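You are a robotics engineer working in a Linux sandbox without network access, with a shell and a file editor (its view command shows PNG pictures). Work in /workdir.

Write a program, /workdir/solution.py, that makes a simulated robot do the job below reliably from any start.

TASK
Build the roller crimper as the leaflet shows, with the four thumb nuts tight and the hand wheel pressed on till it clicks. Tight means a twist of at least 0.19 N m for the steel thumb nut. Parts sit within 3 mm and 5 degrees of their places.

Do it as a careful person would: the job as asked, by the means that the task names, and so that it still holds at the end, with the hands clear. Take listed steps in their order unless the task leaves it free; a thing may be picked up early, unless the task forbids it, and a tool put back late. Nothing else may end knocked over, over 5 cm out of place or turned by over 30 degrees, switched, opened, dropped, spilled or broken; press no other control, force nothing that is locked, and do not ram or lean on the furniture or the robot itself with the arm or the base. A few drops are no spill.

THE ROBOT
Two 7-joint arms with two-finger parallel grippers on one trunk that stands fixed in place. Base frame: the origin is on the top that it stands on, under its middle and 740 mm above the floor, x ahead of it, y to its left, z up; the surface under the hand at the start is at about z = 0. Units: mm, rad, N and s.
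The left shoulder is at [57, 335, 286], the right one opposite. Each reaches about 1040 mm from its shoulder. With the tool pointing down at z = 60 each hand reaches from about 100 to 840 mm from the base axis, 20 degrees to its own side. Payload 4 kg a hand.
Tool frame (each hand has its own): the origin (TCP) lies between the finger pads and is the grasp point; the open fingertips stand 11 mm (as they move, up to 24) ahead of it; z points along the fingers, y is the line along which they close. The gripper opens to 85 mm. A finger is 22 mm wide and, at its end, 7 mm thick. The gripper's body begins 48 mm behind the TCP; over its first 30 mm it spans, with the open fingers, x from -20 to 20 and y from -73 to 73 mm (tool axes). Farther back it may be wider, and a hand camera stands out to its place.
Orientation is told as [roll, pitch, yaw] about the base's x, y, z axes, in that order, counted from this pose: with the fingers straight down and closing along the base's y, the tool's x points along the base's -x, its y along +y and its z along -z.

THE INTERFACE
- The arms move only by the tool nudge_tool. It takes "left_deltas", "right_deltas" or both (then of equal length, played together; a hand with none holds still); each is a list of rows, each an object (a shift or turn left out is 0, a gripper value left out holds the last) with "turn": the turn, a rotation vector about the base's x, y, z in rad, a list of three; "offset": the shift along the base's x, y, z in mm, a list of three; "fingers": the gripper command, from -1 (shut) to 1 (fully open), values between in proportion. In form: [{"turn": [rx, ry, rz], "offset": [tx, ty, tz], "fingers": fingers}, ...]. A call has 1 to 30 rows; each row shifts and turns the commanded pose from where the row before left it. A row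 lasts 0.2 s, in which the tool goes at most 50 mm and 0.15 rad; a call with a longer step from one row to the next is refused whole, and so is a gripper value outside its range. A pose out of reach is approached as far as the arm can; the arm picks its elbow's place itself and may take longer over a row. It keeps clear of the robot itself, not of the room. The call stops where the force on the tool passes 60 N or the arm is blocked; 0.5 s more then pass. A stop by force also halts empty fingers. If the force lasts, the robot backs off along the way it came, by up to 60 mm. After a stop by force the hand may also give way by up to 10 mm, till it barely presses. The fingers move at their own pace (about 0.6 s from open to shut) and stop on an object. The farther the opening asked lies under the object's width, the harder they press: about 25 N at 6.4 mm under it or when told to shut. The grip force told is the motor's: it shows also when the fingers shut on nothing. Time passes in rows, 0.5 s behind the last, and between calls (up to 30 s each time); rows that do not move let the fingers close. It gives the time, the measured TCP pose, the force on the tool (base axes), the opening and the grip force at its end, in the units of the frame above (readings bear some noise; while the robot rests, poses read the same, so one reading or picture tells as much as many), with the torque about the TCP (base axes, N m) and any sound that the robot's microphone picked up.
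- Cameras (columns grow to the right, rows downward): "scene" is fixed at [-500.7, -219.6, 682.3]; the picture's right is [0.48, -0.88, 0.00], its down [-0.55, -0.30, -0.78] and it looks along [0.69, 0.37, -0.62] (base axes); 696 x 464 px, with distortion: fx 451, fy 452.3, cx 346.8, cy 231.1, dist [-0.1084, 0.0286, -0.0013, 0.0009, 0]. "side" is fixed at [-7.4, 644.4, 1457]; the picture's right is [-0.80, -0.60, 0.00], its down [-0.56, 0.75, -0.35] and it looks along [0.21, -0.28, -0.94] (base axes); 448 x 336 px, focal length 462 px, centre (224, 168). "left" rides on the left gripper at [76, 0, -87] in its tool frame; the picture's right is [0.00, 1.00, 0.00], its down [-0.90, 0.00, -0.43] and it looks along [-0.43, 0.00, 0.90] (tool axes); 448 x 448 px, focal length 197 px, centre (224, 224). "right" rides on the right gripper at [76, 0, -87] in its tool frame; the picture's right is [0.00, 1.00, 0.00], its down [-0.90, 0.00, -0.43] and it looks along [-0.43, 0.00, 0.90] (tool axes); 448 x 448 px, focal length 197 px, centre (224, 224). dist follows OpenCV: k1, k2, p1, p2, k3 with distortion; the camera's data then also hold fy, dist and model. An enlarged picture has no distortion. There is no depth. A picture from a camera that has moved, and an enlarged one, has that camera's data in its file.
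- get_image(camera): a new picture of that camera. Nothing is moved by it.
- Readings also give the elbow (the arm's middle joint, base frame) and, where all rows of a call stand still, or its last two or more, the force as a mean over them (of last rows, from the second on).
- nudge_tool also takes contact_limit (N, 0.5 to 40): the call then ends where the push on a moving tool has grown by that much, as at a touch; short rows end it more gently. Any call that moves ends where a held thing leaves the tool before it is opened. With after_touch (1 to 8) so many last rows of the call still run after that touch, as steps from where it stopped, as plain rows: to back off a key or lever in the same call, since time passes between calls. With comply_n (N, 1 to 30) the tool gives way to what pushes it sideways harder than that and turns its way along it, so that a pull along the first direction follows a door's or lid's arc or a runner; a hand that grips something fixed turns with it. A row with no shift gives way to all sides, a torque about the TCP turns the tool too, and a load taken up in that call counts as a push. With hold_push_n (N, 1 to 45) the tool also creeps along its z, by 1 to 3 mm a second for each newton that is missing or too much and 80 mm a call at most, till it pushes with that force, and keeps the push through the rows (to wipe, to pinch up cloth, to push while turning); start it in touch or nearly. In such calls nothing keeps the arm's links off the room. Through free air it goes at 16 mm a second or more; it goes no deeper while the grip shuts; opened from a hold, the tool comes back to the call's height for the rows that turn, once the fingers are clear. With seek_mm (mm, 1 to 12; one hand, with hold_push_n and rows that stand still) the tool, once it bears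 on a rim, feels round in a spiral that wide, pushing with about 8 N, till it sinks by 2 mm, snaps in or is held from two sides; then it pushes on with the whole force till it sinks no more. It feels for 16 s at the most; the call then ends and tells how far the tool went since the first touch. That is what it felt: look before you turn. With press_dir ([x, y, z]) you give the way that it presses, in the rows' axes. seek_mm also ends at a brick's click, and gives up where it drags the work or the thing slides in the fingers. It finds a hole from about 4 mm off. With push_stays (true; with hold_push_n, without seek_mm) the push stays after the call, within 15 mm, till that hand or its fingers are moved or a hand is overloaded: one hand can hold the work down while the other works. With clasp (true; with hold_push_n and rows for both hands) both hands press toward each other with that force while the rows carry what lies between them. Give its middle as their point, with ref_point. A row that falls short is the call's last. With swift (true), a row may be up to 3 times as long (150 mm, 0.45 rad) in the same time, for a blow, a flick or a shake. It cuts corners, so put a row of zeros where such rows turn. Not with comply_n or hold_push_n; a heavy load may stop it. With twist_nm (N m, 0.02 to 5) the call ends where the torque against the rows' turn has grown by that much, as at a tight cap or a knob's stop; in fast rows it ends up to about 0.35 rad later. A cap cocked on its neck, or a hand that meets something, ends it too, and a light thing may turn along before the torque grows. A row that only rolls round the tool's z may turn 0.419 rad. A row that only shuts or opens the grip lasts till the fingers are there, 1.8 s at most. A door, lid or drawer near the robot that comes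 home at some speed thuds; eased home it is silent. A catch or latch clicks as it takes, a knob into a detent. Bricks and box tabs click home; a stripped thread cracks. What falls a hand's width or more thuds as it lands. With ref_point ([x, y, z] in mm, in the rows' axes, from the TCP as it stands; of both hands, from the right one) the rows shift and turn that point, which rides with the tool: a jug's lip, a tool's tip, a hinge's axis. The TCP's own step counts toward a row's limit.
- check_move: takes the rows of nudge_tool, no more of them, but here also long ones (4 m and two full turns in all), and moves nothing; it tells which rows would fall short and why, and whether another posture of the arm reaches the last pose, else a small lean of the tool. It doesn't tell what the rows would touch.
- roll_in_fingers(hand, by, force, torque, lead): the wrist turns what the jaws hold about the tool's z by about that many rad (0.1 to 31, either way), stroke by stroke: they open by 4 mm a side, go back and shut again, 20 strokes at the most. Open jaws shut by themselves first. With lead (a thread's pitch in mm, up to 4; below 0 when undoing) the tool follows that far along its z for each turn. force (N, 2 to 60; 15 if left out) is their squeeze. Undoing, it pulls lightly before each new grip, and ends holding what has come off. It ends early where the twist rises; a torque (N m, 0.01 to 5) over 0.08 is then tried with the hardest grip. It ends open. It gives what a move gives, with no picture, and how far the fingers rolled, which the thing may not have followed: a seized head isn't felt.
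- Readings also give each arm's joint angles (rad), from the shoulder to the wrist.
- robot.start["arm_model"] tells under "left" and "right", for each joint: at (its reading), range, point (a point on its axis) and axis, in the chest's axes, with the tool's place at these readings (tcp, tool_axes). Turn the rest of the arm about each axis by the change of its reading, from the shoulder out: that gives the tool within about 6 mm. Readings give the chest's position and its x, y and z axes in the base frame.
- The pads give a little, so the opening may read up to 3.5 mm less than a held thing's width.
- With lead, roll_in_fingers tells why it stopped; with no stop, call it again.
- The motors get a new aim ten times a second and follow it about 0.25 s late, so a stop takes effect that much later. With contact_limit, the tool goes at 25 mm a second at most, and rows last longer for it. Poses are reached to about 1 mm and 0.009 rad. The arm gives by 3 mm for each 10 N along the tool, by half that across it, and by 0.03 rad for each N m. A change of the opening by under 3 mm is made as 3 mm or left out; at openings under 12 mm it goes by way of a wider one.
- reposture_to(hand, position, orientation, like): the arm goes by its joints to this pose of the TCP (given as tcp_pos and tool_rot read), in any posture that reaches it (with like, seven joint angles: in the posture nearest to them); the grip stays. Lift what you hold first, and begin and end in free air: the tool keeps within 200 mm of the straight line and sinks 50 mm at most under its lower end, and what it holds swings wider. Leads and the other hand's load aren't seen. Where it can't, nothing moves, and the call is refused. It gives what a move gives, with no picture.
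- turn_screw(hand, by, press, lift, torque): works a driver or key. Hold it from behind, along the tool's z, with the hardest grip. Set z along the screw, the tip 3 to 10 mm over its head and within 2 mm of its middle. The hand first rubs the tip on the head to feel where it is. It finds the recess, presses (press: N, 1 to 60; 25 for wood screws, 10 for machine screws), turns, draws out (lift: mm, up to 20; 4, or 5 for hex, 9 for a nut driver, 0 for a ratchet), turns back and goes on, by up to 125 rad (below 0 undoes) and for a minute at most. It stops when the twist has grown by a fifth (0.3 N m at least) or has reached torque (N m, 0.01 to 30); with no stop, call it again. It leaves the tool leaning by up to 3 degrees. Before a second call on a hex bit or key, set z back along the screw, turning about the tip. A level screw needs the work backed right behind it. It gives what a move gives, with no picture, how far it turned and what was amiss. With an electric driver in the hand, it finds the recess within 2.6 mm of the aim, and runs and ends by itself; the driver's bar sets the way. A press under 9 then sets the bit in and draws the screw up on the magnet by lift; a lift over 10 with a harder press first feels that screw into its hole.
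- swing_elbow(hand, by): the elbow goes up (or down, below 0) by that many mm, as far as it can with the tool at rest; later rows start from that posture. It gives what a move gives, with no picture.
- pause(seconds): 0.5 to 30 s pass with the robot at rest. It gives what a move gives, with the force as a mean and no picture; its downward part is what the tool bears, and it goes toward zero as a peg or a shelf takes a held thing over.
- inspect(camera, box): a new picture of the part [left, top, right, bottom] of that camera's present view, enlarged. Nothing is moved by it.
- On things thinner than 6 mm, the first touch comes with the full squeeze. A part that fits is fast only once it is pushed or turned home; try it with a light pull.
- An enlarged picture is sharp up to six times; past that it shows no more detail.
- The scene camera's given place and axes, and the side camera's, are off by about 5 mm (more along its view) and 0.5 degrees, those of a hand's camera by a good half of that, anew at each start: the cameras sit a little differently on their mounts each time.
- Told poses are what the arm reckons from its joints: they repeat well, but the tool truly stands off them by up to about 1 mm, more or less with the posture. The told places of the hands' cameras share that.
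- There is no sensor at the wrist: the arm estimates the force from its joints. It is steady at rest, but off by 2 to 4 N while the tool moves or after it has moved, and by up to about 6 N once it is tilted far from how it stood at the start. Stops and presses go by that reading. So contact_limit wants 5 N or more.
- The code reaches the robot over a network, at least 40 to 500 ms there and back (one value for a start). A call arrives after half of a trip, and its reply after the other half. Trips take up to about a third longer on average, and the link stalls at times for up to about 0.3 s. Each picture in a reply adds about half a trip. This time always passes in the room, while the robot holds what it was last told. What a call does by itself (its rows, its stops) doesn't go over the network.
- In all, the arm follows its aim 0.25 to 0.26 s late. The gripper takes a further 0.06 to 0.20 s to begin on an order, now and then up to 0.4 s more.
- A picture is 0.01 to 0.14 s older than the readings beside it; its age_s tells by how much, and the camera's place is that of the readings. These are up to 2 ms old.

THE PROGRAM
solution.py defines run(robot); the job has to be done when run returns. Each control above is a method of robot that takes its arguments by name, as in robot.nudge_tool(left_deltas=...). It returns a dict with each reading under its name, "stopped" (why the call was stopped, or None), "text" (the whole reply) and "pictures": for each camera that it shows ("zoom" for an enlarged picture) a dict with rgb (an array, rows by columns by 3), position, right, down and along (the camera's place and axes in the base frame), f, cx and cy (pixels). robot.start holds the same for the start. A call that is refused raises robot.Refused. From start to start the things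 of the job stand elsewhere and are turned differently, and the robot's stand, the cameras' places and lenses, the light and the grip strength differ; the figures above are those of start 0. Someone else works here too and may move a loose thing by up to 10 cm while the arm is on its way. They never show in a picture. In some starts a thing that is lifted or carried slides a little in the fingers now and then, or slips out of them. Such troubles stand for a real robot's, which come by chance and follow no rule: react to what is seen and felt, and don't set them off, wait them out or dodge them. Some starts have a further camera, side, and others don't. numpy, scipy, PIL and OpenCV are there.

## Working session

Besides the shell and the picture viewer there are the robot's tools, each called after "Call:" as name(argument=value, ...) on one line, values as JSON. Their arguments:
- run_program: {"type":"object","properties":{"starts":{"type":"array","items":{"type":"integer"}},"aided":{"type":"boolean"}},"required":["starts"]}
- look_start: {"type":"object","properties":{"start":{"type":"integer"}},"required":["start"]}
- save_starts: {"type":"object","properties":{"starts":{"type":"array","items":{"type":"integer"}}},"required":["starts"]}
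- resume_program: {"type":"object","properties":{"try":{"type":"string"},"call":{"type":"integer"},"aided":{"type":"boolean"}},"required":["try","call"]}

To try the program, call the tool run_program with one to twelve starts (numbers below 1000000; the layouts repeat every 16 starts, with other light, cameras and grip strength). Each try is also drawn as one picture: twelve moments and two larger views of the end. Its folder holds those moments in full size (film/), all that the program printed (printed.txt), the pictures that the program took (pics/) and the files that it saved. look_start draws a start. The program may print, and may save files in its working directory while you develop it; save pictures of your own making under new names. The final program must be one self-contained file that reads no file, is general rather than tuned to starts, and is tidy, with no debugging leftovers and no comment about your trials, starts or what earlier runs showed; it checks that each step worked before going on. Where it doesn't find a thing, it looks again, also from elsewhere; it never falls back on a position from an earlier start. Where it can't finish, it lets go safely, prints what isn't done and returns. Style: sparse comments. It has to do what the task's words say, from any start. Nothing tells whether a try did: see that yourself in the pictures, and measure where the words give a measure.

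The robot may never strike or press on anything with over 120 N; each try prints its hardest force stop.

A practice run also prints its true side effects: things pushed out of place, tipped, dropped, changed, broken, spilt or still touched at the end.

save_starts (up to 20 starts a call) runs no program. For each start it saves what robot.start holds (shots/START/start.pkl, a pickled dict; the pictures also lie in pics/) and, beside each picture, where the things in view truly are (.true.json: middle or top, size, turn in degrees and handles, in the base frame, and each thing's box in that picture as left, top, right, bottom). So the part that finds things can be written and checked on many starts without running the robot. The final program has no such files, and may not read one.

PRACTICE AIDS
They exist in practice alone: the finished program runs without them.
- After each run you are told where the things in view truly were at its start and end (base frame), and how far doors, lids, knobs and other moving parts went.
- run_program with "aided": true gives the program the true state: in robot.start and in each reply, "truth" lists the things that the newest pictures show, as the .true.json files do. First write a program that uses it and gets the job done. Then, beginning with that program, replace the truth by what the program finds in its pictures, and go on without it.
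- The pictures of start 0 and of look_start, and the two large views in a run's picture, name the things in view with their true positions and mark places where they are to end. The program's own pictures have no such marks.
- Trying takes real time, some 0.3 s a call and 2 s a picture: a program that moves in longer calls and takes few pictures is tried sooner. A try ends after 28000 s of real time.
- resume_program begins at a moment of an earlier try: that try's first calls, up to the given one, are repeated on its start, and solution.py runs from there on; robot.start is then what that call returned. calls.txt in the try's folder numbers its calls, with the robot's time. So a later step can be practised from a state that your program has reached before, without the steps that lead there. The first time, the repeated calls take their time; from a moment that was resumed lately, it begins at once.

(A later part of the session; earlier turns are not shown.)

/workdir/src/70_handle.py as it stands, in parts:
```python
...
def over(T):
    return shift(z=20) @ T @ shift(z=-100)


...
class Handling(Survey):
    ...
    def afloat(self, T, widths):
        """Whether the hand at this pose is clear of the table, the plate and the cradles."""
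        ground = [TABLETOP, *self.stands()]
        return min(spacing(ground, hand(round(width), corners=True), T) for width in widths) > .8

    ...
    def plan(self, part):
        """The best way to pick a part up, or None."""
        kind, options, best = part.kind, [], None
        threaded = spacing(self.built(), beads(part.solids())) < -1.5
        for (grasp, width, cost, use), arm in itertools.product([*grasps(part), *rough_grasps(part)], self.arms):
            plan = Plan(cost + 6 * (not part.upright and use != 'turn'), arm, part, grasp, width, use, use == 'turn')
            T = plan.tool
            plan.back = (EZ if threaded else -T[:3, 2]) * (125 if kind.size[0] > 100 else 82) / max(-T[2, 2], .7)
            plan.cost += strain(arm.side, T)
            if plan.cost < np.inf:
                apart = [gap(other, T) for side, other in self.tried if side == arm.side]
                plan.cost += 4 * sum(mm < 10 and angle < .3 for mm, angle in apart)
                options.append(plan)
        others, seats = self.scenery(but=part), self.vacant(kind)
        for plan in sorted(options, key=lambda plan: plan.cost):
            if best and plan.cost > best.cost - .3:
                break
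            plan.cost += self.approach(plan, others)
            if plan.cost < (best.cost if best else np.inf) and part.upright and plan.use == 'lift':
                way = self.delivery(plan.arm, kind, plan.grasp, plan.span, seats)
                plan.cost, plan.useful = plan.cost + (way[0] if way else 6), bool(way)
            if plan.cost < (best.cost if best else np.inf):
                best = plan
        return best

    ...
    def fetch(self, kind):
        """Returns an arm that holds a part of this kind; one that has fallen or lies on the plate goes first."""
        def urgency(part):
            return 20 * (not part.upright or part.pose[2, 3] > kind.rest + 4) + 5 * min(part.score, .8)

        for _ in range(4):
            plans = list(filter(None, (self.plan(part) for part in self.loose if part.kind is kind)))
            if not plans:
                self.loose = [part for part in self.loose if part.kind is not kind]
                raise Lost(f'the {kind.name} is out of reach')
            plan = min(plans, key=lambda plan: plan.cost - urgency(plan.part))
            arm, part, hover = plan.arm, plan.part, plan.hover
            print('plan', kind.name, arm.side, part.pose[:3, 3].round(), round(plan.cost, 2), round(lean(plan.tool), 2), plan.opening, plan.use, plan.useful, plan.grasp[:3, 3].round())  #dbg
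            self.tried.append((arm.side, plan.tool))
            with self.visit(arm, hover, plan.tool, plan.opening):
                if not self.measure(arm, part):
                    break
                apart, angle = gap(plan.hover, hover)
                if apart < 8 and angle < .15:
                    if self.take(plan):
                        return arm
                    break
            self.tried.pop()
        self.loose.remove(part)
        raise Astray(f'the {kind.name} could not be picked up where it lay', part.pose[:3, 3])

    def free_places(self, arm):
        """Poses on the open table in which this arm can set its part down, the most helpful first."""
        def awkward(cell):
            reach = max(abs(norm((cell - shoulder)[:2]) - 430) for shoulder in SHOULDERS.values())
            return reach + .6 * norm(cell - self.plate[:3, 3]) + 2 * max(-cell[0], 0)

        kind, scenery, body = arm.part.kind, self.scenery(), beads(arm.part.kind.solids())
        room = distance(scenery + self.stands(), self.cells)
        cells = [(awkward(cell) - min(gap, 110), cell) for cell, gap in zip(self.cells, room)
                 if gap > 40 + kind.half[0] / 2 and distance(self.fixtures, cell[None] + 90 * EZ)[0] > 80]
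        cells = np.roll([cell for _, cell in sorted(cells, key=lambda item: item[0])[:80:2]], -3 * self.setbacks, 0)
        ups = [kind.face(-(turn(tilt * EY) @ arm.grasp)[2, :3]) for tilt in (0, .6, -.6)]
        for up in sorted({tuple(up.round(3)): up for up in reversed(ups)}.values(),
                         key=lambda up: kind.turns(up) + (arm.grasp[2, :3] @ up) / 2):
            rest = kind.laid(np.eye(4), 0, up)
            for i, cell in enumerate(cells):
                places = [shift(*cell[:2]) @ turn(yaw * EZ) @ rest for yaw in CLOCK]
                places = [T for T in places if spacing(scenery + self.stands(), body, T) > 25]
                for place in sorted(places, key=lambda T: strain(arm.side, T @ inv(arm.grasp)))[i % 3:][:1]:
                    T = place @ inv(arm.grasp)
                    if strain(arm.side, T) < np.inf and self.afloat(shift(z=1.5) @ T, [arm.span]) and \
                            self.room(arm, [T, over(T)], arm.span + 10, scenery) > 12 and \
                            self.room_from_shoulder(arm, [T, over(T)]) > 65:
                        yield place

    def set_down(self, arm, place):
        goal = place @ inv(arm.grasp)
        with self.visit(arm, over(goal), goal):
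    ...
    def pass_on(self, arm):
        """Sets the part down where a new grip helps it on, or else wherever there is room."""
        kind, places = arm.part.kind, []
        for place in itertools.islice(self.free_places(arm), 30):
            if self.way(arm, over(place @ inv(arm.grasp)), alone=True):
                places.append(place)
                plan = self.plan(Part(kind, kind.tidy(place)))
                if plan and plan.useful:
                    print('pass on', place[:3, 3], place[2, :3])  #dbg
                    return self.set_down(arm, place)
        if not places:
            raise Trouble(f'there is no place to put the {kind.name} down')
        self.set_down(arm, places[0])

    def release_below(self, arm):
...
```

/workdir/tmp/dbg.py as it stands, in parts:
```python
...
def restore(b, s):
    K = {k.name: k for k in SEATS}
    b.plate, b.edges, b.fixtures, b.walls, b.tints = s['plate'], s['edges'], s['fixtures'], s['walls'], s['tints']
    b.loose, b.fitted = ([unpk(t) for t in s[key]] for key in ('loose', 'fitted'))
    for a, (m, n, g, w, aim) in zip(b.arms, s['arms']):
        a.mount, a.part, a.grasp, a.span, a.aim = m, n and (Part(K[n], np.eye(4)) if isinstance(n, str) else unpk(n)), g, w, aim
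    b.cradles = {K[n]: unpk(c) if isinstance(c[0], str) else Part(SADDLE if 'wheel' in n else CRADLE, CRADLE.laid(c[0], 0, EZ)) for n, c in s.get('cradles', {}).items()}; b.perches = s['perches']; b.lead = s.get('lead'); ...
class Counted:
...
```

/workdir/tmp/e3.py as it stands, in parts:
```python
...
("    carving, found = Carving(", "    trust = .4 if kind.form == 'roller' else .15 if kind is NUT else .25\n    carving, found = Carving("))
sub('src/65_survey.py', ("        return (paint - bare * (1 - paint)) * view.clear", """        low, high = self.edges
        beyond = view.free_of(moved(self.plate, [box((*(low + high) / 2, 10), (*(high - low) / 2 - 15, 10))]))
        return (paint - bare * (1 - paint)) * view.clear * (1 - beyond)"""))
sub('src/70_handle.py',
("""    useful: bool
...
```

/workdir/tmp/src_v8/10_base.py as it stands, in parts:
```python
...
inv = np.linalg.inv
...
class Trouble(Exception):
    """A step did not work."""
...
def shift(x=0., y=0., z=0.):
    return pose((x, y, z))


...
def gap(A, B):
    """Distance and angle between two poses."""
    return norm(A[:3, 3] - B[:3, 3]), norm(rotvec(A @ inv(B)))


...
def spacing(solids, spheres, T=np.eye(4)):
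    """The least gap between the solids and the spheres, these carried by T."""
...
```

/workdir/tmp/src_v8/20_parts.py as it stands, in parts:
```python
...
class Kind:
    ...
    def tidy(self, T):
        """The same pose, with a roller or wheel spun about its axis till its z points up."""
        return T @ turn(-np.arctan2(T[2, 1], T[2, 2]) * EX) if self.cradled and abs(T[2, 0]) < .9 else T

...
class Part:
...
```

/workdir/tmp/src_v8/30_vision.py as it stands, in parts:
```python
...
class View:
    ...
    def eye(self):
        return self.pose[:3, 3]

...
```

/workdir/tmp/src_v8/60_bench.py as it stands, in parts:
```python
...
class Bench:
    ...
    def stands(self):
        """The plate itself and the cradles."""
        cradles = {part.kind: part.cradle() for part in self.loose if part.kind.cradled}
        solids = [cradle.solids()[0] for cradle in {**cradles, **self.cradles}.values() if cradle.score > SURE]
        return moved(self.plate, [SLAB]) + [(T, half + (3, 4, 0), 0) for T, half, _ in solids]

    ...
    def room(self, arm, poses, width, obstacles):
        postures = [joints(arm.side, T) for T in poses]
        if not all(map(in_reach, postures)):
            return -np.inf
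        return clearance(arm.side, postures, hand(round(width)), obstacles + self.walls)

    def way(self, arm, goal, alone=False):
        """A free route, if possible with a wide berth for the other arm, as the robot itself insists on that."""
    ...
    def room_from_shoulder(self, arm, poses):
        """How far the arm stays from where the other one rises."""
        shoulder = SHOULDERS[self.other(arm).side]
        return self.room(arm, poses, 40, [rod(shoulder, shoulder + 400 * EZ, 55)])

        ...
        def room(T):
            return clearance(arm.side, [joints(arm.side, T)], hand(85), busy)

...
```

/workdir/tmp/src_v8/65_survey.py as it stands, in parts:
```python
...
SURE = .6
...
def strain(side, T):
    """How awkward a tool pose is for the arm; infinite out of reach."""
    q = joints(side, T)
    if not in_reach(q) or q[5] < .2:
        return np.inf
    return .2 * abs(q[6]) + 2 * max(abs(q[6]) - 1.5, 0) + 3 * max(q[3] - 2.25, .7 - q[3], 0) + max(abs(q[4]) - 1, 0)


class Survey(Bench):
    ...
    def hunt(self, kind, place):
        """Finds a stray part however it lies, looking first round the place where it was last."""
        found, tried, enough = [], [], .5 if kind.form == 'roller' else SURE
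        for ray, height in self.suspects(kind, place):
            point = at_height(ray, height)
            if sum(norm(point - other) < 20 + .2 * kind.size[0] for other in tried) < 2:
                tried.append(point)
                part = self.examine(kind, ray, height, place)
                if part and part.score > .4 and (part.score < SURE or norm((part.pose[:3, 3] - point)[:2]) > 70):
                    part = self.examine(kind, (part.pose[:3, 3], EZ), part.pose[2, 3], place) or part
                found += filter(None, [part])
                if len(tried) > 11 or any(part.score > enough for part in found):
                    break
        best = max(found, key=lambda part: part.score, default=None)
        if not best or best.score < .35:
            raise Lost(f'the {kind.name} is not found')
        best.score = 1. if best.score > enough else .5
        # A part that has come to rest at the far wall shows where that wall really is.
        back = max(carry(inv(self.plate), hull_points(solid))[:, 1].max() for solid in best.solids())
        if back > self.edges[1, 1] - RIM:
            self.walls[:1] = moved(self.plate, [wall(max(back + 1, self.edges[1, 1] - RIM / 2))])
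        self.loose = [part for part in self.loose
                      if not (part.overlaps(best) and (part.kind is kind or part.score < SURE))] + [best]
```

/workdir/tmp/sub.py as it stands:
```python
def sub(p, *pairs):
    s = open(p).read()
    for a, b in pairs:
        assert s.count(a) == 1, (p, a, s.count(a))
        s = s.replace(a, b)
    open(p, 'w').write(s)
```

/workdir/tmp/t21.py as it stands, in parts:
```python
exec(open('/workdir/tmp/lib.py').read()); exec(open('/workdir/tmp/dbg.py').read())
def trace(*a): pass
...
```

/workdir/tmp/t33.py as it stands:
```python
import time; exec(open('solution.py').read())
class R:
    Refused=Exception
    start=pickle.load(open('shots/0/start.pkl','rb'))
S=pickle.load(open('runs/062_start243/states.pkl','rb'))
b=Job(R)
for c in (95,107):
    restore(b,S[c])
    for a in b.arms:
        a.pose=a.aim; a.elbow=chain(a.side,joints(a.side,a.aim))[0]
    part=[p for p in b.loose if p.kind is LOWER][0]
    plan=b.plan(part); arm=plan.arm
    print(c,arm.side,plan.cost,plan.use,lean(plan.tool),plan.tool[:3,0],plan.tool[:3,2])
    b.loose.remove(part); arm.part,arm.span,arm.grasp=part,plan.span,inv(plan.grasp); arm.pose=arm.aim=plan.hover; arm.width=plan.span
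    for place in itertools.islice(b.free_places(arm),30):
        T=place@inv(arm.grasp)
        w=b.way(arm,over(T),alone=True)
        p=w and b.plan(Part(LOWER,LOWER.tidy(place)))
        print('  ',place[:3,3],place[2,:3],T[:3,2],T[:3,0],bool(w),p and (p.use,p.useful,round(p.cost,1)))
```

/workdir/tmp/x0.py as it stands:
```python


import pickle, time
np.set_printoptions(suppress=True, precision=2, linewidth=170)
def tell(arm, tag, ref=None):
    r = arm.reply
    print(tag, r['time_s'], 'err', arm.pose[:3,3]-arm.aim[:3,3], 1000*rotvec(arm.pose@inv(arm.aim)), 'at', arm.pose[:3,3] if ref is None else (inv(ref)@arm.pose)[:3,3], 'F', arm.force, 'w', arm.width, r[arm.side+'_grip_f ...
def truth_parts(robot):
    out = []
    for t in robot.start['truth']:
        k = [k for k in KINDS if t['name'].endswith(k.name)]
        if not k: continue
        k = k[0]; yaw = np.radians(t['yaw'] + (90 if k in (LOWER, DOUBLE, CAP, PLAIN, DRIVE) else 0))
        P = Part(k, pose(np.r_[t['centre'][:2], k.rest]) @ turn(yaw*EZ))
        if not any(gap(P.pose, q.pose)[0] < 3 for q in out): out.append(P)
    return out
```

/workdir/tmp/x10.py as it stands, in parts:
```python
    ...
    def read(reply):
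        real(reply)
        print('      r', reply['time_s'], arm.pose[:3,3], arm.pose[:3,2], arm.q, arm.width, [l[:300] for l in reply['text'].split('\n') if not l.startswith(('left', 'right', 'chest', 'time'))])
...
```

```bash
cd /workdir && python3 - <<'EOF'
exec(open('tmp/sub.py').read())
sub('src/70_handle.py',
('''                apart = [gap(other, T) for side, other in self.tried if side == arm.side]
                plan.cost += 4 * sum(mm < 10 and angle < .3 for mm, angle in apart)
''','''                apart = [gap(other, T) for side, other, _ in self.tried if side == arm.side]
                plan.cost += 4 * sum(mm < 10 and angle < .3 for mm, angle in apart)
                plan.cost += use == 'turn' and sum(np.allclose(grasp, other, atol=.1) for _, _, other in self.tried)
'''),
('''self.tried.append((arm.side, plan.tool))''','''self.tried.append((arm.side, plan.tool, plan.grasp))'''),
('''                places = [T for T in places if spacing(scenery + self.stands(), body, T) > 25]
                for place in sorted(places, key=lambda T: strain(arm.side, T @ inv(arm.grasp)))[i % 3:][:1]:
                    T = place @ inv(arm.grasp)
                    if strain(arm.side, T) < np.inf and self.afloat(shift(z=1.5) @ T, [arm.span]) and \\
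                            self.room(arm, [T, over(T)], arm.span + 10, scenery) > 12 and \\
                            self.room_from_shoulder(arm, [T, over(T)]) > 65:
                        yield place
''','''                places = [T for T in places if spacing(scenery + self.stands(), body, T) > 25]
                places.sort(key=lambda T: strain(arm.side, T @ inv(arm.grasp)))
                for place in places[i % 3:6] + places[:i % 3]:
                    T = place @ inv(arm.grasp)
                    if strain(arm.side, T) < np.inf and self.afloat(shift(z=1.5) @ T, [arm.span]) and \\
                            self.room(arm, [T, over(T)], arm.span + 10, scenery) > 12 and \\
                            self.room_from_shoulder(arm, [T, over(T)]) > 65:
                        yield place
                        break
'''),
('''        """Sets the part down where a new grip helps it on, or else wherever there is room."""
        kind, places = arm.part.kind, []
        for place in itertools.islice(self.free_places(arm), 30):
            if self.way(arm, over(place @ inv(arm.grasp)), alone=True):
                places.append(place)
                plan = self.plan(Part(kind, kind.tidy(place)))
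                if plan and plan.useful:
                    print('pass on', place[:3, 3], place[2, :3])  #dbg
                    return self.set_down(arm, place)
        if not places:
            raise Trouble(f'there is no place to put the {kind.name} down')
        self.set_down(arm, places[0])
''','''        """Sets the part down as near to upright as can be, if possible where a new grip helps it on."""
        kind, best, least = arm.part.kind, None, np.inf
        for place in itertools.islice(self.free_places(arm), 30):
            turns = kind.turns(place[2, :3])
            if turns < least and self.way(arm, over(place @ inv(arm.grasp)), alone=True):
                plan = self.plan(Part(kind, kind.tidy(place)))
                to_do = turns + (3 if not plan else 0 if plan.useful else .5)
                if to_do < least:
                    best, least = place, to_do
            if least <= turns:
                break
        if best is None:
            raise Trouble(f'there is no place to put the {kind.name} down')
        print('pass on', best[:3, 3], best[2, :3], least)  #dbg
        self.set_down(arm, best)
'''))
sub('src/65_survey.py',
('''.5 if kind.form == 'roller' else SURE''','''.5 if kind.cradled else SURE'''))
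sub('tmp/dbg.py',("b.tried = s.get('mishaps', [])","b.tried = [(*m, np.eye(4))[:3] for m in s.get('mishaps', [])]"))
EOF
./build.sh tmp/dbg.py; time python3 tmp/t33.py; grep -n "wheel" runs/062_start254/log.txt | cut -c1-200 | head -70
```

```text
2315 solution.py
95 left 2.6345765951101408 turn 0.6 [ 0.41  0.71 -0.56] [-0.28 -0.49 -0.83]
   [151.49 -70.41  13.  ] [0. 0. 1.] [-0.83  0.   -0.56] [-0.56  0.    0.83] True ('lift', True, np.float64(0.8))
   [151.35 -95.41  13.  ] [0. 0. 1.] [-0.83  0.   -0.56] [-0.56  0.    0.83] True ('lift', True, np.float64(3.9))
   [ -48.92 -144.31   13.  ] [0. 0. 1.] [-0.83  0.   -0.56] [-0.56  0.    0.83] True ('lift', False, np.float64(8.7))
   [ 200.11 -320.68   13.  ] [0. 0. 1.] [-0.71 -0.41 -0.56] [-0.49 -0.28  0.83] True ('lift', True, np.float64(8.3))
   [ 199.97 -345.68   13.  ] [0. 0. 1.] [-0.71 -0.41 -0.56] [-0.49 -0.28  0.83] True ('lift', False, np.float64(9.4))
   [ 550.79 -197.61   13.  ] [0. 0. 1.] [ 0.83 -0.   -0.56] [ 0.56 -0.    0.83] True ('lift', True, np.float64(6.6))
   [ 224.7  -395.82   13.  ] [0. 0. 1.] [-0.41 -0.71 -0.56] [-0.28 -0.49  0.83] True ('lift', False, np.float64(7.4))
   [ -49.06 -169.31   13.  ] [0. 0. 1.] [-0.83  0.   -0.56] [-0.56  0.    0.83] True ('lift', False, np.float64(8.7))
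   [151.49 -70.41   9.  ] [0. 1. 0.] [-0.28  0.49 -0.83] [ 0.41 -0.71 -0.56] True ('turn', True, np.float64(2.3))
   [ 401.21 -121.78    9.  ] [0. 1. 0.] [ 0.56 -0.   -0.83] [-0.83  0.   -0.56] True ('turn', True, np.float64(2.6))
   [ 376.07 -146.65    9.  ] [0. 1. 0.] [ 0.56 -0.   -0.83] [-0.83  0.   -0.56] True ('turn', True, np.float64(2.6))
   [151.35 -95.41   9.  ] [0. 1. 0.] [-0.28  0.49 -0.83] [ 0.41 -0.71 -0.56] True ('turn', True, np.float64(2.3))
   [  76.21 -120.      9.  ] [0. 1. 0.] [-0.49  0.28 -0.83] [ 0.71 -0.41 -0.56] True ('turn', True, np.float64(2.4))
   [-22.27 155.55   9.  ] [0. 1. 0.] [-0.49  0.28 -0.83] [ 0.71 -0.41 -0.56] True ('turn', True, np.float64(4.1))
   [ 175.39 -270.54    9.  ] [0. 1. 0.] [-0.28 -0.49 -0.83] [ 0.41  0.71 -0.56] True ('turn', True, np.float64(2.6))
   [ 525.66 -222.47    9.  ] [0. 1. 0.] [ 0.56 -0.   -0.83] [-0.83  0.   -0.56] True ('turn', True, np.float64(2.5))
   [ 224.97 -345.82    9.  ] [0. 1. 0.] [-0.49 -0.28 -0.83] [ 0.71  0.41 -0.56] True ('turn', True, np.float64(2.2))
   [ 200.11 -320.68    9.  ] [0. 1. 0.] [-0.49 -0.28 -0.83] [ 0.71  0.41 -0.56] True ('turn', True, np.float64(2.2))
   [ 199.97 -345.68    9.  ] [0. 1. 0.] [-0.49 -0.28 -0.83] [ 0.71  0.41 -0.56] True ('turn', True, np.float64(2.2))
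   [ 550.79 -197.61    9.  ] [0. 1. 0.] [ 0.49  0.28 -0.83] [-0.71 -0.41 -0.56] True ('turn', True, np.float64(3.4))
   [ 224.84 -370.82    9.  ] [0. 1. 0.] [-0.28 -0.49 -0.83] [ 0.41  0.71 -0.56] True ('turn', True, np.float64(2.6))
   [ 500.38 -272.33    9.  ] [0. 1. 0.] [-0.   -0.56 -0.83] [ 0.    0.83 -0.56] True ('lift', False, np.float64(7.2))
   [ 475.38 -272.19    9.  ] [0. 1. 0.] [ 0.49 -0.28 -0.83] [-0.71  0.41 -0.56] True ('turn', True, np.float64(3.1))
   [ 224.7  -395.82    9.  ] [0. 1. 0.] [-0.49 -0.28 -0.83] [ 0.71  0.41 -0.56] True ('turn', True, np.float64(2.6))
   [ 500.24 -297.33    9.  ] [0. 1. 0.] [-0.   -0.56 -0.83] [ 0.    0.83 -0.56] True ('turn', True, np.float64(2.5))
   [ 475.24 -297.19    9.  ] [0. 1. 0.] [ 0.56 -0.   -0.83] [-0.83  0.   -0.56] True ('turn', True, np.float64(2.7))
   [ 525.24 -297.47    9.  ] [0. 1. 0.] [ 0.49 -0.28 -0.83] [-0.71  0.41 -0.56] True ('turn', True, np.float64(2.8))
107 right 2.782771688153195 turn 0.6 [ 0.41  0.71 -0.56] [-0.28 -0.49 -0.83]
   [-72.14 180.82  13.  ] [0. 0. 1.] [-0.83  0.   -0.56] [-0.56  0.    0.83] True ('lift', False, np.float64(9.5))
   [-97.14 180.96  13.  ] [0. 0. 1.] [-0.83  0.   -0.56] [-0.56  0.    0.83] True ('lift', False, np.float64(7.2))
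   [-122.41  131.1    13.  ] [0. 0. 1.] [-0.83  0.   -0.56] [-0.56  0.    0.83] True ('lift', False, np.float64(7.9))
   [-122.27  156.1    13.  ] [0. 0. 1.] [-0.83  0.   -0.56] [-0.56  0.    0.83] True ('lift', False, np.float64(6.9))
   [151.49 -70.41   9.  ] [0. 1. 0.] [-0.56  0.   -0.83] [ 0.83 -0.   -0.56] True ('turn', True, np.float64(2.3))
   [ 401.21 -121.78    9.  ] [0. 1. 0.] [-0.   -0.56 -0.83] [ 0.    0.83 -0.56] True ('turn', True, np.float64(3.0))
   [ 376.07 -146.65    9.  ] [0. 1. 0.] [-0.   -0.56 -0.83] [ 0.    0.83 -0.56] True ('turn', True, np.float64(2.2))
   [151.35 -95.41   9.  ] [0. 1. 0.] [-0.56  0.   -0.83] [ 0.83 -0.   -0.56] True ('turn', True, np.float64(2.3))
   [ 175.52 -245.54    9.  ] [0. 1. 0.] [-0.   -0.56 -0.83] [ 0.    0.83 -0.56] True ('turn', True, np.float64(2.7))
   [ 175.39 -270.54    9.  ] [0. 1. 0.] [-0.28 -0.49 -0.83] [ 0.41  0.71 -0.56] True ('turn', True, np.float64(2.6))
   [ 200.25 -295.68    9.  ] [0. 1. 0.] [-0.49  0.28 -0.83] [ 0.71 -0.41 -0.56] True ('turn', True, np.float64(2.2))
   [ 224.97 -345.82    9.  ] [0. 1. 0.] [-0.56  0.   -0.83] [ 0.83 -0.   -0.56] True ('turn', True, np.float64(2.2))
   [ 200.11 -320.68    9.  ] [0. 1. 0.] [-0.49  0.28 -0.83] [ 0.71 -0.41 -0.56] True ('turn', True, np.float64(2.5))
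   [ 199.97 -345.68    9.  ] [0. 1. 0.] [-0.56  0.   -0.83] [ 0.83 -0.   -0.56] True ('turn', True, np.float64(2.2))
   [ 224.84 -370.82    9.  ] [0. 1. 0.] [-0.49 -0.28 -0.83] [ 0.71  0.41 -0.56] True ('turn', True, np.float64(2.4))
   [ 500.38 -272.33    9.  ] [0. 1. 0.] [-0.   -0.56 -0.83] [ 0.    0.83 -0.56] True ('lift', False, np.float64(7.2))
   [ 224.7  -395.82    9.  ] [0. 1. 0.] [-0.49 -0.28 -0.83] [ 0.71  0.41 -0.56] True ('turn', True, np.float64(2.6))
   [ 500.24 -297.33    9.  ] [0. 1. 0.] [-0.   -0.56 -0.83] [ 0.    0.83 -0.56] True ('turn', True, np.float64(2.5))
   [-122.27  156.1     9.  ] [0. 1. 0.] [-0.56  0.   -0.83] [ 0.83 -0.   -0.56] True ('turn', True, np.float64(2.3))
225:## hand wheel call 448 t 1724.4
226:plan hand wheel right [ 336. -274.   30.] 2.6 0.3 68.2 lift True [ 2.  0. 14.]
228:Trying again: the hand wheel could not be picked up where it lay.
229:## hand wheel call 451 t 1730.4
234:   examine 120 hand wheel 0.37 [0.43 0.28 0.28] [ 330.67 -275.16   30.92] [-0.  0.  1.] 
235:   examine 121 hand wheel 0.37 [0.43 0.28 0.28] [ 330.67 -275.16   30.92] [-0.  0.  1.] 
236:   examine 122 hand wheel 0.37 [0.43 0.28 0.28] [ 330.67 -275.16   30.92] [-0.  0.  1.] 
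241:   examine 127 hand wheel 0.44 [0.51 0.29 0.29] [ 330.85 -274.84   30.25] [0. 0. 1.] 
242:   examine 128 hand wheel 0.44 [0.51 0.29 0.29] [ 330.85 -274.84   30.25] [0. 0. 1.] 
243:   examine 129 hand wheel 0.44 [0.51 0.29 0.29] [ 330.85 -274.84   30.25] [0. 0. 1.] 
247:   examine 133 hand wheel 0.44 [0.51 0.31 0.31] [ 330.63 -274.82   30.48] [ 0. -0.  1.] 
248:   examine 134 hand wheel 0.44 [0.51 0.31 0.31] [ 330.63 -274.82   30.48] [ 0. -0.  1.] 
249:   examine 135 hand wheel 0.44 [0.51 0.31 0.31] [ 330.63 -274.82   30.48] [ 0. -0.  1.] 
258:   examine 144 hand wheel 0.34 [0.4  0.26 0.26] [ 330.75 -274.74   30.91] [0. 0. 1.] 
259:   examine 145 hand wheel 0.34 [0.4  0.26 0.26] [ 330.75 -274.74   30.91] [0. 0. 1.] 
260:   examine 146 hand wheel 0.34 [0.4  0.26 0.26] [ 330.75 -274.74   30.91] [0. 0. 1.] 
264:   examine 150 hand wheel 0.25 [0.33 0.02 0.02] [  57.31 -484.92   23.2 ] [0. 0. 1.] 
265:   examine 151 hand wheel 0.25 [0.33 0.02 0.02] [  57.31 -484.92   23.2 ] [0. 0. 1.] 
266:   examine 152 hand wheel 0.25 [0.33 0.02 0.02] [  57.31 -484.92   23.2 ] [0. 0. 1.] 
276:   examine 162 hand wheel 0.21 [0.27 0.02 0.02] [  65.39 -486.16   23.26] [-0.  0.  1.] 
277:   examine 163 hand wheel 0.21 [0.27 0.02 0.02] [  65.39 -486.16   23.26] [-0.  0.  1.] 
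278:   examine 164 hand wheel 0.21 [0.27 0.02 0.02] [  65.39 -486.16   23.26] [-0.  0.  1.] 
293:plan hand wheel left [ 331. -275.   30.] 0.86 0.1 68.2 lift True [ 1. -0. 13.]
300:   wheel [0.4  0.43 0.45] 2055.1 err [0. 0. 0.] [-0. -0.  0.] z 78.1 F [ 0.7 -7.6 -1.8] w 46.1  
real	0m41.450s
user	0m41.604s
sys	0m0.044s
```

```bash
cd /workdir && sed -n 225,310p runs/062_start254/log.txt | cut -c1-200 | grep -v "examine\|wide\|overview"; ls tmp/*.py | tr '\n' ' '; cat src/40_find.py | sed -n 130,264p
```

```text
## hand wheel call 448 t 1724.4
plan hand wheel right [ 336. -274.   30.] 2.6 0.3 68.2 lift True [ 2.  0. 14.]
   fitted 115 0.53 0.42 [-5.82 -0.03  0.  ]
Trying again: the hand wheel could not be picked up where it lay.
## hand wheel call 451 t 1730.4
plan hand wheel left [ 331. -275.   30.] 0.86 0.1 68.2 lift True [ 1. -0. 13.]
unwind right [-0.7  -0.28  1.22  1.79  0.26  1.45 -0.42]
   fitted 179 0.62 0.51 [ 0.87 -0.26  0.  ]
   shut 2043.9 err [-0.2 -0.1 -0.7] [-2.  3.  2.] z 42.6 F [-0.8 -1.4 -1.1] w 46.1  
   in hand 180 0.74 [ 0.25 -0.32  0.47] [-0.   -7.49 -6.1 ]
   slid 181 0.75 [ 0.25 -0.34  0.49] [ 0.01 -8.78 -9.29]
   plate 182 0.44 [-0.    0.06] [1.75]
   wheel [0.4  0.43 0.45] 2055.1 err [0. 0. 0.] [-0. -0.  0.] z 78.1 F [ 0.7 -7.6 -1.8] w 46.1  
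   press 15 [-0.01  0.58  1.15] 2057.3 err [0. 0. 0.] [-0.  0. -0.] z 78.8 F [  0.6 -15.3  -3.2] w 46.1  
   press 19 [-0.13 -0.02  1.85] 2059.5 err [0. 0. 0.] [ 0. -0.  0.] z 79.5 F [  1.5 -19.3  -3.8] w 46.1  
   press 22 [-1.13  0.09  1.75] 2061.8 err [0. 0. 0.] [-0. -0. -0.] z 79.4 F [  2.2 -21.8  -4.8] w 46.1  ['heard: snap']
   settled [0.35 0.44 0.55] 2068.2 err [-0.3  0.2  0. ] [4. 1. 0.] z 78.2 F [ 0.8 -0.3  0.1] w 46.1  
## feed table call 612 t 2070.9
plan feed table left [393. 510.  20.] 0.38 0.0 58.0 lift True [ 0.  0. 31.]
   fitted 183 1.0 0.83 [-0.92 -4.43 -0.  ]
   shut 2082.5 err [-0.4 -0.3 -0.2] [-4.  2. -1.] z 50.8 F [-0.2 -2.   1.9] w 36.0  
   in hand 184 1.0 [ 0.83 -0.33 -0.3 ] [ 0.5   6.02 -1.41]
   slid 185 0.44 [ 6.   -0.27 -0.04] [-0.4   0.83 -0.18]
tmp/_state.py tmp/ba.py tmp/c1.py tmp/c2.py tmp/c3.py tmp/cl.py tmp/dbg.py tmp/dev.py tmp/devbot.py tmp/drop.py tmp/drop2.py tmp/e1.py tmp/e2.py tmp/e3.py tmp/ed.py tmp/final_a.py tmp/final_b.py tmp/final_c.py tmp/g.py tmp/kin.py tmp/lay.py tmp/lib.py tmp/m.py tmp/mkcases.py tmp/mont.py tmp/p1.py tmp/p2.py tmp/p3.py tmp/p4.py tmp/p5.py tmp/probe.py tmp/quick.py tmp/sim.py tmp/sl.py tmp/sub.py tmp/t1.py tmp/t10.py tmp/t11.py tmp/t12.py tmp/t13.py tmp/t14.py tmp/t15.py tmp/t16.py tmp/t17.py tmp/t18.py tmp/t19.py tmp/t2.py tmp/t20.py tmp/t21.py tmp/t22.py tmp/t23.py tmp/t24.py tmp/t25.py tmp/t26.py tmp/t27.py tmp/t28.py tmp/t3.py tmp/t30.py tmp/t31.py tmp/t32.py tmp/t33.py tmp/t4.py tmp/t5.py tmp/t6.py tmp/t7.py tmp/t8.py tmp/t9.py tmp/undef.py tmp/v.py tmp/v2.py tmp/v3.py tmp/v4.py tmp/v5.py tmp/vis0.py tmp/x0.py tmp/x1.py tmp/x10.py tmp/x2.py tmp/x3.py tmp/x4.py tmp/x5.py tmp/x6.py tmp/x7.py tmp/x8.py tmp/x9.py         blob = points[(labels[uv[:, 1], uv[:, 0]] == label) & ~wrong]
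        if len(blob) < 12:
            continue
        extent, middle = np.ptp(blob, axis=0).max(), (blob.min(0) + blob.max(0)) / 2
        area = len(blob) / view.scale(middle) ** 2 / (kind.size[0] * kind.size[1])
        if area > .25 and .4 * max(kind.size) < extent < 2 * max(kind.size) + 90:
            found += matches(view, kind, middle, 10 + abs(extent - kind.size[0]) / 2)
    return found


def pointing(view, kind, T):
    """Above zero if the drive roller's stub, or the wheel's red face, is at the +x end of this pose."""
    if kind is WHEEL:
        side = np.sign(carry(inv(T), view.eye)[0])
        face = carry(T, grid([side * kind.half[0]], np.arange(-9, 10, 2), np.arange(-9, 10, 2)))
        return side * (view.shows('red', face).mean() - .15)
    ends = [carry(T, s * grid(np.arange(139, 153), np.arange(-3, 4), [0])) for s in (1, -1)]
    bare = [view.shows('table', end, .5).mean() + view.shows('green', end).mean() for end in ends]
    return bare[1] - bare[0]


def either_way_up(view, found, spread):
    """This fit of a nut, or that of the nut turned over if it accounts for clearly more of the view's edges."""
    T = shift(*3.6 * found.pose[:2, 2]) @ found.pose @ turn(np.pi * EX)
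    other = fit([view], NUT.outline, sweep([view], NUT, [T], grid(*[np.arange(-3, 4)] * 2, [0]), 1)[0], spread, 1.5)
    return other if (other.share - .5) * other.weight > (found.share - .5) * found.weight + 5 else found


class Carving:
    """For the space round a point: how far the views agree that a part's colour is there (1) or nothing is (-1)."""

    def __init__(self, views, evidence, kind, point, ground):
        self.cell = np.interp(kind.size[0], (16, 70, 220), (1, 2, 3))
        across = np.arange(-1, 1, self.cell / (20 + kind.size[0])) * (20 + kind.size[0])
        axes = point[0] + across, point[1] + across, np.arange(-2 * self.cell, 165, self.cell)
        self.points = grid(*axes)
        values = np.mean([view.sample(cv2.GaussianBlur(image, (0, 0), .5 * self.cell * view.scale(point)),
                                      view.project(self.points)) for view, image in zip(views, evidence)], 0)
        likely = np.flatnonzero(values > -.5)
        values[likely[distance(ground, self.points[likely]) < -1]] = -1
        self.values = values.reshape([len(axis) for axis in axes])
        frame, half, radius = kind.solids()[0]
        body = grid(*[np.linspace(1 - h, h - 1, 9 if h > 30 else 4) for h in half])
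        if radius:
            body[:, :2] *= (np.abs(body[:, :2]).max(1) / norm(body[:, :2], axis=1))[:, None]
        self.body = carry(frame, body)

    def fill(self, poses):
        """How well the part's body agrees with the carving at each pose."""
        points = self.body @ np.swapaxes(poses[..., :3, :3], -1, -2) + poses[..., None, :3, 3]
        cells = np.moveaxis(np.round((points - self.points[0]) / self.cell).astype(int), -1, 0)
        return self.values.flat[np.ravel_multi_index(cells, self.values.shape, 'clip')].mean(-1)

    def search(self):
        """Poses with a good fill, the best first, climbed to from random ones."""
        dice, length = np.random.default_rng(0), norm(self.body, axis=1).max()
        weights = np.exp(10. * self.values.ravel())
        poses = np.tile(np.eye(4), (9000, 1, 1))
        poses[:, :3, 3] = self.points[dice.choice(len(weights), len(poses), p=weights / weights.sum())]
        angles = dice.uniform(-np.pi, np.pi, (len(poses), 3))
        angles[:, 1] *= dice.choice((0, .1, .5), len(poses))
        poses[:, :3, :3] = Rotation.from_euler('xyz', angles).as_matrix()
        poses = poses[np.argsort(-self.fill(poses))[:120]]
        for step in np.geomspace(.2 * length, .2 * self.cell, 30):
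            spins = dice.normal(0, [.25, .7 * step / length, .7 * step / length], (20, len(poses), 3))
            trials = np.tile(poses, (len(spins) + 1, 1, 1, 1))
            trials[1:, :, :3, :3] @= Rotation.from_rotvec(spins.reshape(-1, 3)).as_matrix().reshape(*spins.shape, 3)
            trials[1:, :, :3, 3] += dice.normal(0, step, spins.shape) * dice.random(spins.shape) ** 2
            poses = trials[self.fill(trials).argmax(0), np.arange(len(poses))]
        kept = []
        for T in poses[np.argsort(-self.fill(poses))]:
            if all(gap(T, S)[0] > 4 + .15 * length or (length > 35 and abs(T[:3, 0] @ S[:3, 0]) < .98) for S in kept):
                kept.append(T)
        return kept


def attitudes(kind, T):
    """The poses that a carving may not tell from T."""
    if kind.form == 'bar':
        return [T @ turn(roll * EX) for roll in CLOCK]
    if kind.form == 'roller':
        return [T, T @ turn(np.pi * EZ)]
    return [pose(T[:3, 3]) @ turn(yaw * EZ) @ turn(pitch * EY) @ turn(np.pi / 2 * np.cross(kind.axis, EZ))
            for pitch in np.linspace(0, np.pi, 13)
            for yaw in np.linspace(0, 2 * np.pi, int(24 * np.sin(pitch)) + 1, endpoint=False)]


def shafts(views, kind, T):
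    """How much steel the views show where a roller at this pose has its two shafts."""
    ends = [carry(T, side * grid(np.arange(115, 134, 3), (-2, 2), (-2, 2))) for side in (1, -1)]
    return np.mean([np.sort([view.shows('steel', end, .3).mean() for view in views])[-2:] for end in ends])


def locate(views, evidence, kind, point, ground, source, former=None):
    """The part of this kind that the views show near a point; ground is what it may lie on.

    A part that looks the same either way up is taken to have tipped away from the point source.
    In doubt, one that had a former pose is taken to be there still.
    """
    def judged(T, askew):
        spread = [3, 3, 3, .2, .2, .2] if askew else [3, 3, .15, 1e-4, 1e-4, .1]
        T = fit(views, kind.outline, T, spread, 1.2 if kind.form == 'roller' else 2.5).pose
        fits = [fit([view], kind.outline, T, [.5] * 3 + [.003] * 3, .5, rounds=2) for view in views]
        enough = .7 * sum(kind.outline(carry(inv(T), view.eye)).weight for view in views)
        share = .3 + sum((f.share - .3) * f.weight for f in fits) / max(sum(f.weight for f in fits), enough)
        colour = (carving.fill(T) + shafts(views, kind, T)) / 2 if kind.form == 'roller' else carving.fill(T)
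        loose = ramp(spacing(ground, beads(moved(T, kind.solids()))), 5, 25)
        part = Part(kind, kind.tidy(T), (1 - trust) * share + trust * colour - .15 * loose - .05 * askew, askew)
        part.info = share, carving.fill(T), colour  #dbg
        return part

    def merit(part):
        away = unit((part.pose[:3, 3] - source) * [1, 1, 0])
        return part.score + .02 * part.pose[2, 2] + .01 * part.pose[:3, 2] @ away

    trust = .5 if kind.form == 'roller' else .15 if kind is NUT else .25
    carving, found = Carving(views, evidence, kind, point, ground), []
    step = np.interp(kind.size[0], (16, 70), (1.2, 1.8))
    across = step * np.arange(-3, 4)
    along = np.arange(-24, 25, 8) if kind.size[0] > 100 else [0]
    levels = (0, PLATE_TOP, kind.rest - kind.half[2]) if kind.cradled else (0, PLATE_TOP)
    for rough in carving.search()[:4]:
        if kind.form == 'roller':
            rough = max((rough @ shift(x) for x in along), key=lambda T: shafts(views, kind, T) + carving.fill(T))
        poses = attitudes(kind, rough)
        flats = [flat for T in poses for flat in (kind.laid(T, level) for level in levels)
                 if gap(flat, T)[0] < 12 and gap(flat, T)[1] < (.35 if kind.form == 'bar' else .13)]
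        found += [judged(T, True) for T in sweep(views, kind, poses, grid(across, across, across - step), step)[:6]]
        if flats:
            found += [judged(T, False) for T in sweep(views, kind, flats, grid(across, across, [0]), step)[:10]]
    best = max(found, key=merit)
    best = max([best] + [judged(kind.laid(best.pose, level), False) for level in levels], key=merit)
    best = max((judged(best.pose @ turn(np.pi * v), best.askew) for v in (0 * EX, EX, EY, EZ)), key=merit)
    still = former and judged(former.pose, former.askew)
    return still if still and still.score > best.score - .08 else best
```

```bash
cd /workdir && cat tmp/sl.py | head -40; python3 tmp/sl.py 062_start254 115 127 128 129 179 182 2>&1 | tail -3
```

```text
# usage: sl.py RUN [from-pattern] [to-pattern] [maxlines]
import sys,re
L=open(f'/workdir/runs/{sys.argv[1]}/log.txt').read().split('\n'); on=len(sys.argv)<3; out=[]; last=''
for l in L:
    if not on and sys.argv[2] in l: on=True
    elif on and len(sys.argv)>3 and sys.argv[3] and sys.argv[3] in l: break
    if not on: continue
    t=l.split(); k=t[0] if t else ''
    l=re.sub(r' +',' ',l)
    if k in('wide','STOP','slid','plate','stock') or (k=='examine' and last=='examine'): last=k; continue
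    if k in('shut','insert','on','seek','set','dragged','wiggle'): l=re.sub(r'err \[.*?\] \[.*?\] ','',l).split('stopped')[0]
    if k=='overview': l=l[:100]
    last=k; out.append(l[:150])
print('\n'.join(out[:int(sys.argv[4]) if len(sys.argv)>4 else 999]))
 overview 116 [[330.0, -274.0]]
 examine 120 hand wheel 0.37 [0.43 0.28 0.28] [ 330.67 -275.16 30.92] [-0. 0. 1.] 
 overview 123 [[330.0, -275.0]]
```

```bash
cd /workdir && cat tmp/v.py | head -40; head -20 tmp/v2.py
```

```text
# usage: v.py run k cols idx...
exec(open('/workdir/tmp/lib.py').read())
L=getlog(sys.argv[1]); ims=[]; k=float(sys.argv[2])
for i in map(int,sys.argv[4:]):
    e=L[i]; ims.append(label(overlay(e['v'],[(KN[e['kind']].outline if e['kind'] else plate_outline,e['T'],(0,255,0))] if e['T'] is not None else [],k,.85),f"{i} {e['tag']}"))
show(ims,int(sys.argv[3]))
# usage: v2.py k cols run:idx ...
exec(open('/workdir/tmp/lib.py').read())
ims=[]; k=float(sys.argv[1]); C={}
for a in sys.argv[3:]:
    r,i=a.split(':'); L=C.setdefault(r,None) or getlog(glob.glob(f'/workdir/runs/{r}')[0]); C[r]=L; e=L[int(i)]
    ims.append(label(overlay(e['v'],[(KN[e['kind']].outline if e['kind'] else plate_outline,e['T'],(0,255,0))] if e['T'] is not None else [],k,.85),f"{a} {e['tag']}"))
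show(ims,int(sys.argv[2]))
```

```bash
cd /workdir && grep -n "def show" -A8 tmp/lib.py tmp/dev.py | head -30; python3 tmp/v.py runs/062_start254 0.8 3 115 127 128 129 179 182
```

```text
tmp/dev.py:34:def show(ims,cols=None,name='tmp/a.png'):
tmp/dev.py-35-    cols=cols or len(ims); rows=[ims[i:i+cols] for i in range(0,len(ims),cols)]
tmp/dev.py-36-    rows=[np.hstack([np.pad(m,((0,max(q.shape[0] for q in r)-m.shape[0]),(0,2),(0,0))) for m in r]) for r in rows]
tmp/dev.py-37-    cv2.imwrite('/workdir/'+name,np.vstack([np.pad(r,((0,2),(0,max(q.shape[1] for q in rows)-r.shape[1]),(0,0))) for r in rows])[...,::-1])
tmp/dev.py-38-def shot(i,cam): return pickle.load(open(f'/workdir/shots/{i}/start.pkl','rb'))['pictures'][cam]
```

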